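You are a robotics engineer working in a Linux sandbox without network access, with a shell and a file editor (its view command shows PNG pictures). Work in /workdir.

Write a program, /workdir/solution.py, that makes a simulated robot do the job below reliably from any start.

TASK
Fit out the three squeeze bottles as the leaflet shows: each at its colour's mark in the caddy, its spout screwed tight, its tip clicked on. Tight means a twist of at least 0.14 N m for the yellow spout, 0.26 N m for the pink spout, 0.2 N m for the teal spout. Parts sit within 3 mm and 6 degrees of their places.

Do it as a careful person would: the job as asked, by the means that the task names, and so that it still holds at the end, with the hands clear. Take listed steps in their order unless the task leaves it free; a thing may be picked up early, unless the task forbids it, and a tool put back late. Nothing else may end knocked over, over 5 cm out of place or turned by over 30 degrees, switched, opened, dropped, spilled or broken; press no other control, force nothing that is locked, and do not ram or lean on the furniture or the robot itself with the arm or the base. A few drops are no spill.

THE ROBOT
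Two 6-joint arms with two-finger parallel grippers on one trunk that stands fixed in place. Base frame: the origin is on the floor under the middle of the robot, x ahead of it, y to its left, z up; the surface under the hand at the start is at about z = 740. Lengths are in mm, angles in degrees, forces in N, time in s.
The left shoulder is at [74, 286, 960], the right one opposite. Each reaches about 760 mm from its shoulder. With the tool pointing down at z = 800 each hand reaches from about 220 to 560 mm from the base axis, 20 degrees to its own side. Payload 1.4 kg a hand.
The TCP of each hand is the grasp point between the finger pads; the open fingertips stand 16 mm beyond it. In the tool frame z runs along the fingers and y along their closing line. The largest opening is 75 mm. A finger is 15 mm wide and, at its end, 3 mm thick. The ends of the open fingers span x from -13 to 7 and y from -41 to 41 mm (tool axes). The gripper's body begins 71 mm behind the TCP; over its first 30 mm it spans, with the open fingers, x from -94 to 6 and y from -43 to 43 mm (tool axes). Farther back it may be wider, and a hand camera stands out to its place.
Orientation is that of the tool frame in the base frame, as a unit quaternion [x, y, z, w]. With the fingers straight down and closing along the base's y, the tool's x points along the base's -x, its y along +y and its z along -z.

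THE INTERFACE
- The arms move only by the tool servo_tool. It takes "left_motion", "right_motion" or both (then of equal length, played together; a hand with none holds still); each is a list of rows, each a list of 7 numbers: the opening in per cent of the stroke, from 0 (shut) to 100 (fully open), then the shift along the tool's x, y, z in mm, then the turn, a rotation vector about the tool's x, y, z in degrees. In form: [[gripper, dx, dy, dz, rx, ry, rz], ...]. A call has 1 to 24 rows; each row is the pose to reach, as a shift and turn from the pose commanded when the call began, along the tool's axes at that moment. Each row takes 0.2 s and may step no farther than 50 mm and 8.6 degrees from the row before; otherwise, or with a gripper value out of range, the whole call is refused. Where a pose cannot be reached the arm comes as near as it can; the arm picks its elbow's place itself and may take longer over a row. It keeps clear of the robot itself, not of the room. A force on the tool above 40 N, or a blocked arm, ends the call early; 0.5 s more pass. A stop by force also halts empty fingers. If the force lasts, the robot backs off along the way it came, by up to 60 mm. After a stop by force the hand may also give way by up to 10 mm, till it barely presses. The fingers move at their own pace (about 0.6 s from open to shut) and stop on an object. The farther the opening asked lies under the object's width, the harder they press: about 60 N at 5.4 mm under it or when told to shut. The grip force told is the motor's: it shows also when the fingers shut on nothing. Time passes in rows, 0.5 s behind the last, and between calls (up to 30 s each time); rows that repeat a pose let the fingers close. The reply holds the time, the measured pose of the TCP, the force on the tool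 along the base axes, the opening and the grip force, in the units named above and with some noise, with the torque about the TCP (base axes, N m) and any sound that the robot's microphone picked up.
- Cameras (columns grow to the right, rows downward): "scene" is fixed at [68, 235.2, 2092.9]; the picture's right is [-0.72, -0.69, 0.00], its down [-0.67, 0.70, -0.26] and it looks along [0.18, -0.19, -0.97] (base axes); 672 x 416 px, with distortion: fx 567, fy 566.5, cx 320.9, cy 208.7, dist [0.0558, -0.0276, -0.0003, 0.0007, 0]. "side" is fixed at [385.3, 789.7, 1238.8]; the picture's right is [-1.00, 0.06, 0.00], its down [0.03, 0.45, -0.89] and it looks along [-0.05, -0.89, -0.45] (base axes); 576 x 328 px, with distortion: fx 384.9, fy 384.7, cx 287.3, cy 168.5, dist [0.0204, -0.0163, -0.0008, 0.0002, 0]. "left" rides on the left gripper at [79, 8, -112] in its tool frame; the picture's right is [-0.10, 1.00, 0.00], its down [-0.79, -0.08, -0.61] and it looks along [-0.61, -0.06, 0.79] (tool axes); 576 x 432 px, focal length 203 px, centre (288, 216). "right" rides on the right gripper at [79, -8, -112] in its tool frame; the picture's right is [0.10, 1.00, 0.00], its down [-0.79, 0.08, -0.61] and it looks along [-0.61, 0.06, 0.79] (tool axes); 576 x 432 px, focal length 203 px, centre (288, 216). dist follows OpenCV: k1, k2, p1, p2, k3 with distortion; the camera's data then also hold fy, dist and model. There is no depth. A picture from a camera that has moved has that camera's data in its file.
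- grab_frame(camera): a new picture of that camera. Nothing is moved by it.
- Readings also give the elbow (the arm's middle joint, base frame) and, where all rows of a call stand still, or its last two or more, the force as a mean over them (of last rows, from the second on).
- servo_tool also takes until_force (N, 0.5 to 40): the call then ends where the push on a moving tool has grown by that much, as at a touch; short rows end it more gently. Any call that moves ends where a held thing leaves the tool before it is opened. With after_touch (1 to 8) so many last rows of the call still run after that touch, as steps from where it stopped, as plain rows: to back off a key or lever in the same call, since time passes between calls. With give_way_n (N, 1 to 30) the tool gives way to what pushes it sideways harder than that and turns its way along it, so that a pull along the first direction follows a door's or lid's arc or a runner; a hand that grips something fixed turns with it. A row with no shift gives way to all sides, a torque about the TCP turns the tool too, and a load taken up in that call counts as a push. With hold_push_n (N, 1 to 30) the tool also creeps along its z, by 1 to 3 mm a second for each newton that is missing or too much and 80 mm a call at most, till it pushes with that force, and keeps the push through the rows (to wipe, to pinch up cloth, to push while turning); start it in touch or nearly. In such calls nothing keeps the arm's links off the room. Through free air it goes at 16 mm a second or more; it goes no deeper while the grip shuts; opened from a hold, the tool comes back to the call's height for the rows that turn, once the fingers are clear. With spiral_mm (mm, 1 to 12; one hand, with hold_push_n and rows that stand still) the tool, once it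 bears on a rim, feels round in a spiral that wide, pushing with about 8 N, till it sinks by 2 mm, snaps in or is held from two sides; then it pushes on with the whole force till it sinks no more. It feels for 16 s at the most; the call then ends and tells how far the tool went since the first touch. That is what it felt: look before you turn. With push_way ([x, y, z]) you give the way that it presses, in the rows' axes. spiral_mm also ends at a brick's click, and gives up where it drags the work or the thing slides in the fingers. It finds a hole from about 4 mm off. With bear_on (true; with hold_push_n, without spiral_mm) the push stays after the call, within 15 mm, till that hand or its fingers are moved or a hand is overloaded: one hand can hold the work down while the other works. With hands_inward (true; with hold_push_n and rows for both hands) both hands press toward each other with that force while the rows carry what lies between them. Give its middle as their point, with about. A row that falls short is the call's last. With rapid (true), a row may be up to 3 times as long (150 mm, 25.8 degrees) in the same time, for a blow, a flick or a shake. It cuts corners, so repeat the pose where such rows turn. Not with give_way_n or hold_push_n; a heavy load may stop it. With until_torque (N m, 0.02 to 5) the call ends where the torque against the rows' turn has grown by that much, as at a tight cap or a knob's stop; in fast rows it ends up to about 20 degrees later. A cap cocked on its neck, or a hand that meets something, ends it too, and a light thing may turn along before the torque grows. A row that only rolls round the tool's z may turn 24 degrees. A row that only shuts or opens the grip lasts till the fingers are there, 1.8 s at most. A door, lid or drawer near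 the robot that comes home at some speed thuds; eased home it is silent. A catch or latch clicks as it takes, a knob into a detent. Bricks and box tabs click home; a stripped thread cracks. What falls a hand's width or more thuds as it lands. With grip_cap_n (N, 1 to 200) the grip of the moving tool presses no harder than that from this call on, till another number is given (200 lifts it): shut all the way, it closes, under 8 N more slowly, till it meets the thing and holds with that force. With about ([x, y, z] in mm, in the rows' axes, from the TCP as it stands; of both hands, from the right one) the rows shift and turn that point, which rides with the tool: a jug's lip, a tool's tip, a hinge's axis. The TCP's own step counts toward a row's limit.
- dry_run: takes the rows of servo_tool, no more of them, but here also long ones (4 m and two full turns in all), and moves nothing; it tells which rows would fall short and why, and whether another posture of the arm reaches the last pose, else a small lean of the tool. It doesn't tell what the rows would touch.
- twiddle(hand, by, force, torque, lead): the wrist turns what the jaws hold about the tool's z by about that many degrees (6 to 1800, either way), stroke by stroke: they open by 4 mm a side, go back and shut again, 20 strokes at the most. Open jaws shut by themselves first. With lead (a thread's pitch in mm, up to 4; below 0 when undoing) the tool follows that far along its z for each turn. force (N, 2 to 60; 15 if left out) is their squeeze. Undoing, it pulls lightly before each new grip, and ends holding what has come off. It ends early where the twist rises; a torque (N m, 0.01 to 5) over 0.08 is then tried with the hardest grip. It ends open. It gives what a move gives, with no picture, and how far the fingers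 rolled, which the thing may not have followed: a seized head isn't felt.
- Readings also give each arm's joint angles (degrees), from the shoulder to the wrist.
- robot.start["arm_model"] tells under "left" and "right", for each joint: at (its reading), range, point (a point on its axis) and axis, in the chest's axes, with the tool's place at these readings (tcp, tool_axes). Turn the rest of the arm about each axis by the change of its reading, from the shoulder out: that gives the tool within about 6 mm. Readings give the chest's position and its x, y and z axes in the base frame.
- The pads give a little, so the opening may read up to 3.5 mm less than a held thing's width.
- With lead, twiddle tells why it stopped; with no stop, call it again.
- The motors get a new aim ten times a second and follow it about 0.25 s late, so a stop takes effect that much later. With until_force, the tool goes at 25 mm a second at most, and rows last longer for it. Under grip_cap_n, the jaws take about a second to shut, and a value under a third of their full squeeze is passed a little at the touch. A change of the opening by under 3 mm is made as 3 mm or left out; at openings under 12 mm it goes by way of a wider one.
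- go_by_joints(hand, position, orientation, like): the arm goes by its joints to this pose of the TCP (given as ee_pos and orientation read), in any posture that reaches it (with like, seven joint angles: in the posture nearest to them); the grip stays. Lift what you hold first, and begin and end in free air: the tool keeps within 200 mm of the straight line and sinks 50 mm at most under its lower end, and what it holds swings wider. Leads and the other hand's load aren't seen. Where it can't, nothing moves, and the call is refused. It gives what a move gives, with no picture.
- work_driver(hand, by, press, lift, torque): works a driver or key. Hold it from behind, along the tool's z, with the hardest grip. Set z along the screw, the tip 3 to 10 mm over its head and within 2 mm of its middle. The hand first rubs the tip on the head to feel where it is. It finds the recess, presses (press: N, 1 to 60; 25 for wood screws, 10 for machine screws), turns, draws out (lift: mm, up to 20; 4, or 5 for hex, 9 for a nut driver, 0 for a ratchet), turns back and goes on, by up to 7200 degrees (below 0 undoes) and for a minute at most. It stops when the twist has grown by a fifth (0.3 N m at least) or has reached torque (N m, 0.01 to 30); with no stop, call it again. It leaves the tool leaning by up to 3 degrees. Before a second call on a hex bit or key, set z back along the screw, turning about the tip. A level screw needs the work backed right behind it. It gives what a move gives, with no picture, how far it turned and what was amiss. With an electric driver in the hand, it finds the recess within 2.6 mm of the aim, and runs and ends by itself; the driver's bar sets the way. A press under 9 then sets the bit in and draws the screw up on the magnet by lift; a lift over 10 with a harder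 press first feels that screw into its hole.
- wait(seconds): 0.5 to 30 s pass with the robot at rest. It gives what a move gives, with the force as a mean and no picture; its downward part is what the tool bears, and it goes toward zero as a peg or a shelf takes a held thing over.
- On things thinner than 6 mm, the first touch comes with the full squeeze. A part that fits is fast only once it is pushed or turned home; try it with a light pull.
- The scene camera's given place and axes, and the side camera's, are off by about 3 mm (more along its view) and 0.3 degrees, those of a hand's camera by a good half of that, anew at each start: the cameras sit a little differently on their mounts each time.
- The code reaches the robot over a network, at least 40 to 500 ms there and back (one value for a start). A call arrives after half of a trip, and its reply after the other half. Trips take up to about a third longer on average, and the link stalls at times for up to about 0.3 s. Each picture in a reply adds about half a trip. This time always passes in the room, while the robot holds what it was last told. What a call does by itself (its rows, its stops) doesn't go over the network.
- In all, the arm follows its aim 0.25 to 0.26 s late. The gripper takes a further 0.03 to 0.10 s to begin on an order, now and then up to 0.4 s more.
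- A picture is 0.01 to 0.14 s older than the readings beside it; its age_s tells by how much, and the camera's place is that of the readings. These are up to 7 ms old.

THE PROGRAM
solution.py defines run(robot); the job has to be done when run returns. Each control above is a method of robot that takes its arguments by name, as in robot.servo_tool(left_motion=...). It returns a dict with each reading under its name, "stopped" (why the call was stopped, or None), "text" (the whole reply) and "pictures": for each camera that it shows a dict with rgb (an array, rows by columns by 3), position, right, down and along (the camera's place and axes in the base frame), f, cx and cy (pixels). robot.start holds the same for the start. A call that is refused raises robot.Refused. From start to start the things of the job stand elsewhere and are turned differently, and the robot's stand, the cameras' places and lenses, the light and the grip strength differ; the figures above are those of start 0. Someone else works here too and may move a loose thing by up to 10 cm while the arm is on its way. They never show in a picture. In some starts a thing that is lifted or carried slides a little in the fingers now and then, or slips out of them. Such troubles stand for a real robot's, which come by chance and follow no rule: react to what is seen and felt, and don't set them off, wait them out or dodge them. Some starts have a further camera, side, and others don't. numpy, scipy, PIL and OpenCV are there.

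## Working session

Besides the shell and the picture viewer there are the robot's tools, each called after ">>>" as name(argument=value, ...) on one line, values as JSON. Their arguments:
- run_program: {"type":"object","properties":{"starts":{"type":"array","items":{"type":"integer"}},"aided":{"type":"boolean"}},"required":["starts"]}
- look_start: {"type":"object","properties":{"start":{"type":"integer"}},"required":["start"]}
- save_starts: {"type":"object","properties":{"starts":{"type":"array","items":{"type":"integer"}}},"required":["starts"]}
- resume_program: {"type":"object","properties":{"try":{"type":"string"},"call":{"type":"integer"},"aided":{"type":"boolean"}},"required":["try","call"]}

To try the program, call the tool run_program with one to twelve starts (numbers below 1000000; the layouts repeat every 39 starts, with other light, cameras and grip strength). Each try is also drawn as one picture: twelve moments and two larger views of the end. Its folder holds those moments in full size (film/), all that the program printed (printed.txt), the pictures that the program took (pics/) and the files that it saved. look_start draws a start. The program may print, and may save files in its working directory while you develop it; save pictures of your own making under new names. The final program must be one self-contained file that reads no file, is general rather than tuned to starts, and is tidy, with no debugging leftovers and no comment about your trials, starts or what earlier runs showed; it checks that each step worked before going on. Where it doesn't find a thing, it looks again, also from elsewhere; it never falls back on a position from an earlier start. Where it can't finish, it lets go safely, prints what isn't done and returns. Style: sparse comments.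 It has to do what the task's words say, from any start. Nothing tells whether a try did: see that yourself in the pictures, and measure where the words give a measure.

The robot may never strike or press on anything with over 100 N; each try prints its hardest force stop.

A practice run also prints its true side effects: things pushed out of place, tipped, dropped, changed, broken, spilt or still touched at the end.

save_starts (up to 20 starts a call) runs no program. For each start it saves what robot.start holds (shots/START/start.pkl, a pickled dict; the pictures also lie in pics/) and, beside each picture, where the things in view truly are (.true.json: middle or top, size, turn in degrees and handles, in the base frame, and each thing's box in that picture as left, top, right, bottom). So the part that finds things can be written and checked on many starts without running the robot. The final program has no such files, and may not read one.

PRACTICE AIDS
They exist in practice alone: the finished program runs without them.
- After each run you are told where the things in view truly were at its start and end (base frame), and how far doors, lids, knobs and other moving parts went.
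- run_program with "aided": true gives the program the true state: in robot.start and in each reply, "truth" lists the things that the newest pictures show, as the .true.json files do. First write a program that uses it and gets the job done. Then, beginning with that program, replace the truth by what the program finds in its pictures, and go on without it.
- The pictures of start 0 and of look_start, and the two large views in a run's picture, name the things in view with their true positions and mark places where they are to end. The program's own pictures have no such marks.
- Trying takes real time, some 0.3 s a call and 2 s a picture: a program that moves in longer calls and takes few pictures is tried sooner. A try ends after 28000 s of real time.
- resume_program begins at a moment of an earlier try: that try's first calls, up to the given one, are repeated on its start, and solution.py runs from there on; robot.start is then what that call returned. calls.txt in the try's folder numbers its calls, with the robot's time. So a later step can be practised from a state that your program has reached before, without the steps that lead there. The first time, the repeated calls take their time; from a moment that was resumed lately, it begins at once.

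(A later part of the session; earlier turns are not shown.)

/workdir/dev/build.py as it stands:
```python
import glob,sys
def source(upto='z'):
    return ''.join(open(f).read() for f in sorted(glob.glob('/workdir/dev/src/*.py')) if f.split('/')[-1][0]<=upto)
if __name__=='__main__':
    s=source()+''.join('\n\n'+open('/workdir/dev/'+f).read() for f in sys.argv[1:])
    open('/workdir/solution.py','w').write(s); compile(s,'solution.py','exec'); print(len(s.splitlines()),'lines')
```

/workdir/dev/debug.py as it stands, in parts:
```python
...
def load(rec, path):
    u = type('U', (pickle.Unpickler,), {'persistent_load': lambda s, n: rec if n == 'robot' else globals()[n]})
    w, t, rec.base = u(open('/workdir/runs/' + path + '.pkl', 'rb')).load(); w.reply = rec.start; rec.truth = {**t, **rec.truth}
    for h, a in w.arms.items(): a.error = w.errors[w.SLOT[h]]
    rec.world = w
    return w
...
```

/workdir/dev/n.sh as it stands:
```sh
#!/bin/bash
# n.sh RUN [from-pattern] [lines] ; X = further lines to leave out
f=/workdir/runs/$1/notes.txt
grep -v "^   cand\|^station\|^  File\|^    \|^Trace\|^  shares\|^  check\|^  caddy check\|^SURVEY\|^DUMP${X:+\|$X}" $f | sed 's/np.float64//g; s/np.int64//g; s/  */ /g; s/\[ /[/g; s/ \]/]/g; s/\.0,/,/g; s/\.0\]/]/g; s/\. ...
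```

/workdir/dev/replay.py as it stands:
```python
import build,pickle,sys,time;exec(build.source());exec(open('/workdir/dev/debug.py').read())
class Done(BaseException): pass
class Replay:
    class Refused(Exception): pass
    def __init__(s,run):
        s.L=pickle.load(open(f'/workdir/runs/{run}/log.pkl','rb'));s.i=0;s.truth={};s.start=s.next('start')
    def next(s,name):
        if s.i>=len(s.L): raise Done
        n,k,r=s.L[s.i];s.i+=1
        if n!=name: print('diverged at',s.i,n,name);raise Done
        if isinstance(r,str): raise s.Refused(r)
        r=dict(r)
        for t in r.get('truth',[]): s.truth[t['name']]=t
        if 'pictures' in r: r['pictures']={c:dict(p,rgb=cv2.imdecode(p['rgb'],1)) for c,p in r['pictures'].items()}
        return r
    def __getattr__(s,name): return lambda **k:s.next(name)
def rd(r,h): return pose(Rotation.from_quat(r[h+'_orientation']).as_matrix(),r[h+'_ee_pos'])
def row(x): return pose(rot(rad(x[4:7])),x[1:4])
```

```bash
cd /workdir; grep -l "spiral" runs/*/solution.py dev/*.py | head; grep -l "hold_push" runs/*/solution.py | head -20; grep -l "twiddle" runs/*/solution.py | head; ls dev; cat dev/fake.py; W=200 dev/n.sh 025_start16 TRIAL 24
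```

```text
runs/010_start7/solution.py
runs/022_start16/solution.py
runs/010_start7/solution.py
runs/011_start7/solution.py
runs/022_start16/solution.py
runs/008_start11/solution.py
runs/008_start13/solution.py
runs/009_start0/solution.py
runs/009_start13/solution.py
runs/009_start7/solution.py
runs/011_start7/solution.py
a.png
build.py
cal.pkl
debug.py
e1.py
e2.py
e3.py
e4.py
e5.py
e6.py
e_common.py
ed.py
fake.py
i_handle_old.py
kin.py
lm.py
lv.py
lv2.py
mv.py
n.sh
out
ov.py
p1.py
p2.py
p3.py
pm.py
redump.py
rel.py
replay.py
restate.py
rv.py
src
src_old1
src_old2
sv.py
t0.py
t1.py
t10.py
t11.py
t12.py
t13.py
t14.py
t15.py
t16.py
t17.py
t18.py
t19.py
t2.py
t20.py
t21.py
t22.py
t23.py
t24.py
t25.py
t26.py
t27.py
t28.py
t29.py
t3.py
t30.py
t31.py
t32.py
t33.py
t34.py
t35.py
t36.py
t37.py
t4.py
t5.py
t6.py
t7.py
t8.py
t9.py
v0.py
x1.py
x2.py
x3.py
x_base.py
"""Offline check of planning: perfect arms, no pictures."""
import build,pickle,sys,time,json,glob,types;exec(build.source());exec(open('/workdir/dev/debug.py').read())
def scene(k,seed):
    rng=np.random.default_rng(seed*100+k)
    th={t['name']:t for f in glob.glob(f'/workdir/shots/{k}/pics/*.true.json') for t in json.load(open(f))['things']}
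    R=types.SimpleNamespace(start=pickle.load(open(f'/workdir/shots/{k}/start.pkl','rb')))
    w=World(R);b,c=th['bottle board'],th['bottle caddy'];l=th.get('bottle leaflet')
    w.places['board']=pose(rz(rad(b['yaw'])),[*b['centre'][:2],744.5])
    w.places['leaflet']=pose(rz(rad(l['yaw'])),[*l['centre'][:2],740])@pose(np.eye(3),[0,-63,0]) if l else pose(rz(rad(-90)),[b['centre'][0]+240,b['centre'][1],740])
    w.places['caddy']=pose(rot(np.array([0,rad(c['tilt']),0]))@rz(rad(c['yaw'])),c['centre'])
    for (col,sh),p in w.parts.items():
        t=th[str(p).replace('bottle','squeeze bottle')];best=None
        for i in range(40):
            ax=direction(t['tilt'],rng.uniform(0,360) if not(sh is BOTTLE and 20<t['tilt']<80) else 0);T=pose(frame(ax),t['centre']-ax*sh.length/2)
            if t['tilt'] in(0,90,88,92,118,180): T=laid(w,sh,np.array(t['centre'][:2]),direction(min(sh.rests,key=lambda r:abs(r-t['tilt'])),bearing(ax)))
            g=w.distance(apply(T,sh.cloud),(p,'leaflet')).min()
            if not best or g>best[0]: best=g,T
            if g>-.5: break
        p.T=best[1]
    for a in w.arms.values():
        a.a=a.joints;a.w=75.;a.error[:6]=rad(rng.normal(0,1.2,6));a.error[6:9]=rng.normal(0,4,3)
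    return w,rng
def follow(s,path,rest=3,learn=True,press=0):
    w=s.world;o=w.other(s);w.rows+=len(path)+rest+3
    if not s.held: s.w=s.w if s.steadies else s.opening
    for a in path:
        g=w.gap(s,a,(s.held,s.steadies,'floor',*(['caddy'] if s.opening==CADDY_OPENING else [])),s.w,beside=o.body())
        if g<-.5 and not s.steadies and not s.held: note('HIT',s.hand,g,sys._getframe(2).f_code.co_name);break
    s.a=path[-1];w.update_parts()
def grip(s,opening,**k):
    s.opening=opening;s.w=opening;w=s.world;w.rows+=8
    if not opening:
        P=apply(s.tool(),[PAD_MIDDLE]);p=min((p for p in w.parts.values()),key=lambda p:p.shape.distance(local(p.T,P))[0])
        s.w=2*p.shape.radius-1 if p.shape.distance(local(p.T,P))[0]<0 else 16
    return s.w
Arm.follow,Arm.grip=follow,grip
Arm.joints=property(lambda s:getattr(s,'a',None) if hasattr(s,'a') else ik(s.hand,s.read()));Arm.width=property(lambda s:getattr(s,'w',75.))
def look(w,arm,**k):
    w.pics+=1;T=arm.tool()@arm.camera;return types.SimpleNamespace(arm=arm,T=T,eye=T[:3,3],found={'caddy':(1,1)})
World.look=look
measure_loose=measure_held=measure_fitted=lambda *a,**k:None
showing=lambda *a:(1,1)
World.snap=lambda *a:None
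def measure_over(w,holder,postures):
    arm=w.other(holder);arm.opening=75.;w.pics+=3
    if holder.held.shape is not BOTTLE and not postures: note('HIT no lookouts',holder.held)
    for a in postures: arm.travel(a)
darkness=lambda shot,part,end:.6 if end==0 else 0
def job(w):
    make_room(w)
    for sh in HANDLING:
        for i in range(12):
            waiting=[p for p in w.parts.values() if p.shape is sh and p.on_caddy is None]
            if not waiting: break
            advance(w,waiting)
            for p in waiting:
                if sh is SPOUT and p.on_caddy is not None: spin_on(w,p)
        else: raise Trouble('loop')
        if sh is SPOUT:
            for c in HOLES:
                pr=best_pairing(w,c)
                if not pr: raise Trouble('no pairing '+c)
                note('PAIR',c,pr.cost,pr.grasp.arm.hand,pr.heading,pr.stroke.grasp.lean,pr.stroke.span)
                reach_for(w,pr.grasp,w.parts[c,BOTTLE],pr.heading,HOLD_OPENING,HOLD_APPROACH);grip_fitted(pr.grasp,w.parts[c,BOTTLE],25)
                reach_for(w,pr.stroke.grasp,w.parts[c,SPOUT],pr.stroke.start,TURNING_OPENING,48);pr.stroke.grasp.arm.release(46,48);pr.stroke.grasp.arm.park();pr.grasp.arm.release(56,45)
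if __name__=='__main__':
    seed=int(sys.argv[1])
    for k in map(int,sys.argv[2:]):
        w,rng=scene(k,seed);w.rows=w.pics=0;NOTES.clear();t0=time.time();res='ok'
        try: job(w)
        except Trouble as e: res='FAIL '+str(e)
        mv=[n.split() for n in NOTES if n.startswith('MOVE')]
        print(k,res,'cpu %d rows %d pics %d'%(time.time()-t0,w.rows,w.pics),w.station and (w.station.C[:3,3].astype(int),round(bearing(w.station.C[:3,0])),round(w.station.cost,1)),
              ' '.join(m[1][0]+m[2][0]+(m[4][0].upper()+m[5] if m[3]=='last' else '') for m in mv),[n for n in NOTES if n.startswith('HIT')][:3],flush=True)
        open(f'/workdir/dev/out/f{seed}_{k}.txt','w').write('\n'.join(NOTES))
TRIAL (0, 0)
held pspout 1.00 1.00 [-0 0.2 -0.6] [0.2 -1 0.4]
 under 0.39 [-0.4 -0.5 0.1]
 under 0.46 [0.4 0.1 0.2]
 under 0.54 [0.1 0 0.1]
 over 0.55 [1.5 0.8 3.7] 1.33 tilt 15.62 [-0.6 1.1 120.7] true [425, -16, 897] y88 t15 true [430, -12, 809] y-78 t0 call 8
 off 7.92 0.17 0.35
 hooked -0.00 [-1.8 -2.5] true [424, -19, 882] y88 t16 true [430, -12, 809] y-78 t0
 swept 0.48 [3.8 4.3] true [428, -15, 882] y88 t16 true [431, -11, 810] y-78 t1
put pspout slant -16 left 2.07 [2.3 3.2] true [432, -9, 875] y87 t1 true [432, -10, 810] y-72 t1
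TRIAL (2, 0)
held pspout 0.95 0.95 [0.3 0.4 0.3] [0.1 2.3 0.3]
 under 0.63 [1.2 -1.2 0.3]
 under 0.30 [2.1 0.1 3.3]
 under 0.17 [1.7 -0.7 -1]
 over 0.38 [-0.3 -0.6 0.2] 0.85 tilt 2.01 [0.1 1.1 109.1] true [432, -11, 886] y87 t1 true [431, -11, 821] y-72 t1 call 21
 off 6.30 17.66 4.57
held pspout 1.00 1.00 [-0.4 0.4 -0.3] [0.2 -0.4 0.3]
dip_onto(w, arm, tool, postures, slant, aside):
<run_path>.Trouble: the caddy is not where it was
```

```bash
cd /workdir; W=200 dev/n.sh 024_start16 PAIR 22;  W=200 dev/n.sh 024_start0 PAIR 14; python - <<'E'
import json,glob
f=sorted(glob.glob('/workdir/start0/pics/*.json'));print(f)
E
cat shots/0/pics/*scene.true.json | python -c "
import json,sys
d=json.load(sys.stdin)
for t in (d if isinstance(d,list) else d.get('things',d)): print(t)" | cut -c1-330
```

```text
PAIR p4.60 left 65 -62 8 -12.90 50.00
fitted pbottle 0.63 [0.5 1] [0.6 -0.1 0]
fitted pspout 0.51 [0.8 1] [-1.9 -1.3 0]
fitted pbottle 0.47 [0.5 0.8] [0 0.6 0]
fitted pspout 0.58 [1 1] [0.5 0.4 0.1]
miss 0.52
fitted pbottle 0.43 [0.3 0.8] [-0.3 -1.2 -0]
fitted pspout 0.53 [0.7 0.9] [0.9 1.5 -0]
fitted pbottle 0.36 [0.3 0.7] [-0.8 0.2 0]
fitted pspout 0.64 [0.7 0.8] [1.2 -0.1 -0]
fitted pbottle 0.30 [0.3 0.8] [1.3 -0.6 0]
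fitted pspout 0.49 [0.7 0.7] [-0.7 -0 -0]
miss 1.21
grip Mz 0.04 -0.04 lag [-0.2 -0.5 -0.5] hd 75.6 155.1 [430 -17 871] 94 t1 [430 -17 810] -121 t1
step Mz 0.20 -0.20 lag [-0.5 -0.6 -1.7] hd 70.5 155.2 [430 -17 871] 89 t0 [430 -17 810] -121 t1
step Mz 0.33 -0.27 lag [-0.3 -0.4 -2.4] hd 65.2 155.0 [429 -17 871] 84 t1 [430 -17 811] -121 t1
step Mz 0.42 -0.36 lag [-0.7 -0.4 -2.9] hd 59.3 154.9 [429 -17 872] 78 t1 [430 -17 811] -121 t1
step Mz 0.54 -0.48 lag [-0.6 -0.1 -3.9] hd 53.9 154.9 [429 -17 872] 72 t1 [430 -17 811] -121 t1
relax Mz 0.14 -0.15 lag [-0.3 -0 -0.2] hd 54.3 154.9 [429 -17 872] 73 t1 [430 -17 811] -121 t1
off Mz 0.01 -0.03 lag [0.6 -0.1 -0.8] hd 54.2 154.9 [429 -17 872] 73 t1 [430 -17 811] -121 t1
MOVE yspout last right -64 [0 0 8.5] [496 -263 773] l25 > [494 -53 866] l-63 cost 3.20 call 328 true [484, -261, 765] y-104 t90
loose yspout 0.75 [1 1] [0.6 -2.8 -0.2] 0.03
loose yspout 0.53 [1 1] [-1.1 -0.3 0] 0.61
PAIR p3.99 left 60 -62 0 -29.01 40.00
fitted pbottle 0.63 [0.5 1] [-3.1 2.3 0]
fitted pspout 0.72 [0.8 1] [-1.5 -0.9 0]
fitted pbottle 0.63 [0.4 0.8] [-2.7 2.4 0]
fitted pspout 0.69 [0.8 1] [-1 -0.8 0.1]
miss 0.86
fitted pspout 0.90 [0.8 1] [3.8 -1.9 0]
fitted pbottle 0.39 [0.3 1] [-1.4 -0.2 0]
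fitted pspout 0.63 [0.7 1] [1.5 0.3 -0]
miss 0.74
grip Mz -0.03 -0.01 lag [-0.3 0.6 0.5] hd 61.1 150.2 [381 -29 871] -133 t1 [379 -29 810] 96 t1
step Mz 0.27 -0.20 lag [-0.4 0.1 -2.1] hd 55.9 150.2 [380 -29 871] -138 t1 [379 -29 810] 96 t1
step Mz 0.32 -0.31 lag [-0.5 0.3 -2.7] hd 49.8 150.0 [380 -30 871] -144 t1 [379 -29 810] 96 t1
step Mz 0.43 -0.42 lag [-0.5 1 -3.4] hd 43.9 150.0 [380 -30 871] -150 t1 [379 -29 810] 96 t1
step Mz 0.52 -0.48 lag [-0.5 1.1 -3.9] hd 37.8 150.0 [380 -30 871] -156 t1 [379 -29 810] 96 t1
['/workdir/start0/pics/000_left.json', '/workdir/start0/pics/000_right.json', '/workdir/start0/pics/000_scene.json', '/workdir/start0/pics/000_side.json']
{'name': 'bottle caddy', 'centre': [400.0, -40.0, 767.0], 'size': [200.0, 72.0, 36.0], 'yaw': -90.0, 'tilt': 0, 'foot_top_z': [749.0, 785.0], 'box': [263, 142, 342, 200]}
{'name': 'yellow squeeze bottle', 'centre': [454.0, 122.0, 801.0], 'size': [43.0, 43.0, 105.0], 'yaw': -151.0, 'tilt': 0, 'foot_top_z': [749.0, 854.0], 'box': [228, 198, 250, 224]}
{'name': 'pink squeeze bottle', 'centre': [406.0, 293.0, 761.0], 'size': [43.0, 43.0, 105.0], 'yaw': 179.0, 'tilt': 90, 'foot_top_z': [736.0, 786.0], 'box': [182, 257, 225, 298]}
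{'name': 'teal squeeze bottle', 'centre': [318.0, 195.0, 801.0], 'size': [43.0, 43.0, 105.0], 'yaw': -54.0, 'tilt': 0, 'foot_top_z': [749.0, 854.0], 'box': [246, 260, 269, 284]}
{'name': 'yellow spout', 'centre': [427.0, -355.0, 752.0], 'size': [32.0, 32.0, 42.0], 'yaw': -172.0, 'tilt': 118, 'foot_top_z': [723.0, 781.0]}
{'name': 'yellow tip', 'centre': [343.0, -88.0, 755.0], 'size': [13.0, 13.0, 19.0], 'yaw': 38.0, 'tilt': 90, 'foot_top_z': [748.0, 763.0], 'box': [331, 181, 337, 189]}
{'name': 'pink spout', 'centre': [291.0, -210.0, 765.0], 'size': [32.0, 32.0, 42.0], 'yaw': -63.0, 'tilt': 90, 'foot_top_z': [747.0, 783.0], 'box': [373, 155, 391, 169]}
{'name': 'pink tip', 'centre': [267.0, 32.0, 755.0], 'size': [13.0, 13.0, 19.0], 'yaw': 21.0, 'tilt': 90, 'foot_top_z': [748.0, 763.0], 'box': [319, 235, 327, 244]}
{'name': 'teal spout', 'centre': [431.0, -196.0, 765.0], 'size': [32.0, 32.0, 42.0], 'yaw': 67.0, 'tilt': 90, 'foot_top_z': [747.0, 783.0], 'box': [333, 124, 347, 141]}
{'name': 'teal tip', 'centre': [287.0, -63.0, 755.0], 'size': [13.0, 13.0, 19.0], 'yaw': 59.0, 'tilt': 90, 'foot_top_z': [748.0, 763.0], 'box': [340, 203, 347, 211]}
{'name': 'bottle board', 'centre': [365.0, -40.0, 744.0], 'size': [560.0, 200.0, 9.0], 'yaw': -90.0, 'tilt': 0, 'foot_top_z': [740.0, 749.0], 'box': [203, 101, 420, 302]}
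{'name': 'bottle leaflet', 'centre': [666.0, -72.0, 873.0], 'size': [420.0, 193.0, 265.0], 'yaw': -105.0, 'tilt': 0, 'foot_top_z': [740.0, 1005.0], 'box': [119, -8, 328, 178]}
```

```bash
cd /workdir/dev; cat lm.py sv.py; python lm.py 024_start16:893 024_start16:998 024_start2:419 024_start3:364 024_start3:670 024_start0:1099
```

```text
"""Landmark overlays: lm.py RUN:call ..."""
from sv import *
ims=[]
for a in sys.argv[1:]:
    run,i=a.split(':');i=int(i);L=pickle.load(open(f'/workdir/runs/{run}/log.pkl','rb'))
    while L[i][0]!='grab_frame': i-=1
    c=L[i][1]['camera'];p=L[i][2]['pictures'][c];im=cv2.imdecode(p['rgb'],1);s=Shot(dict(p,rgb=im));st=L[i-1][2]['_state']
    if len(ims)>=0:
        w=World(Replay(run)) if L[0][2].get('pictures') else None
        s.T=st['tools'][c]@w.arms[c].camera
    im=np.ascontiguousarray(im[...,::-1])
    for n in 'board','caddy':
        P=apply(st['places'][n],World.LANDMARKS[n][0][0])
        for q in s.project(P[local(s.T,P)[:,2]>20]): cv2.circle(im,tuple(q.round().astype(int)),0,(0,255,0),-1)
    cv2.putText(im,f'{a} {i}{c[0]}',(3,14),0,.5,(0,255,0));ims.append(im)
while len(ims)%2: ims.append(0*ims[0])
cv2.imwrite('/workdir/v1.png',np.vstack([np.hstack(ims[i:i+2]) for i in range(0,len(ims),2)]))
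"""helpers to rebuild shots from a log"""
from replay import *
def rebuild(L,i,name):
    c=L[i][1]['camera'];p=L[i][2]['pictures'][c];s=Shot(dict(p,rgb=cv2.imdecode(p['rgb'],1)));st=L[i][2]['_state'];s.T=st['shot']
    parts={n:Part(n.split()[0],globals()[n.split()[1].upper()]) for n in st['parts']}
    for n,q in parts.items(): q.T=st['parts'][n]
    s.solids=[(q,q.T) for q in parts.values()]; o='left' if c=='right' else 'right'
    s.cover([apply(st['tools'][c],P) for P in hand_pieces(L[i][2].get(c+'_gripper_width') or width(L,i,c))],2)
    low,high=hand_boxes(width(L,i,o)); s.boxes=[('hand',st['tools'][o]@np.diag([1,sd,1,1]),low-1,high+1) for sd in (1,-1)]
    s.boxes.append(('caddy',st['places']['caddy'],-CADDY_HALF[None],CADDY_HALF[None]))
    return s,parts,st
def width(L,i,h):
    while isinstance(L[i][2],str) or h+'_gripper_width' not in L[i][2]: i-=1
    return L[i][2][h+'_gripper_width']
def tile(s,items,centre,h=40,N=400):
    u,v=s.project(centre);k=N/(2*h)
    im=cv2.resize(cv2.getRectSubPix(s.rgb,(2*h,2*h),(float(u),float(v))),(N,N),interpolation=cv2.INTER_CUBIC)[...,::-1].clip(0,255).astype(np.uint8).copy()
    for part,T in items:
        P,n,col=outline(s,part.shape,T);seen=in_view(s,part,P,n)
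        for q,ok in zip((s.project(P)-[u,v])*k+N/2-.5,seen): cv2.circle(im,tuple(q.round().astype(int)),1,(0,255,0) if ok else (255,0,0),-1)
    return im
```

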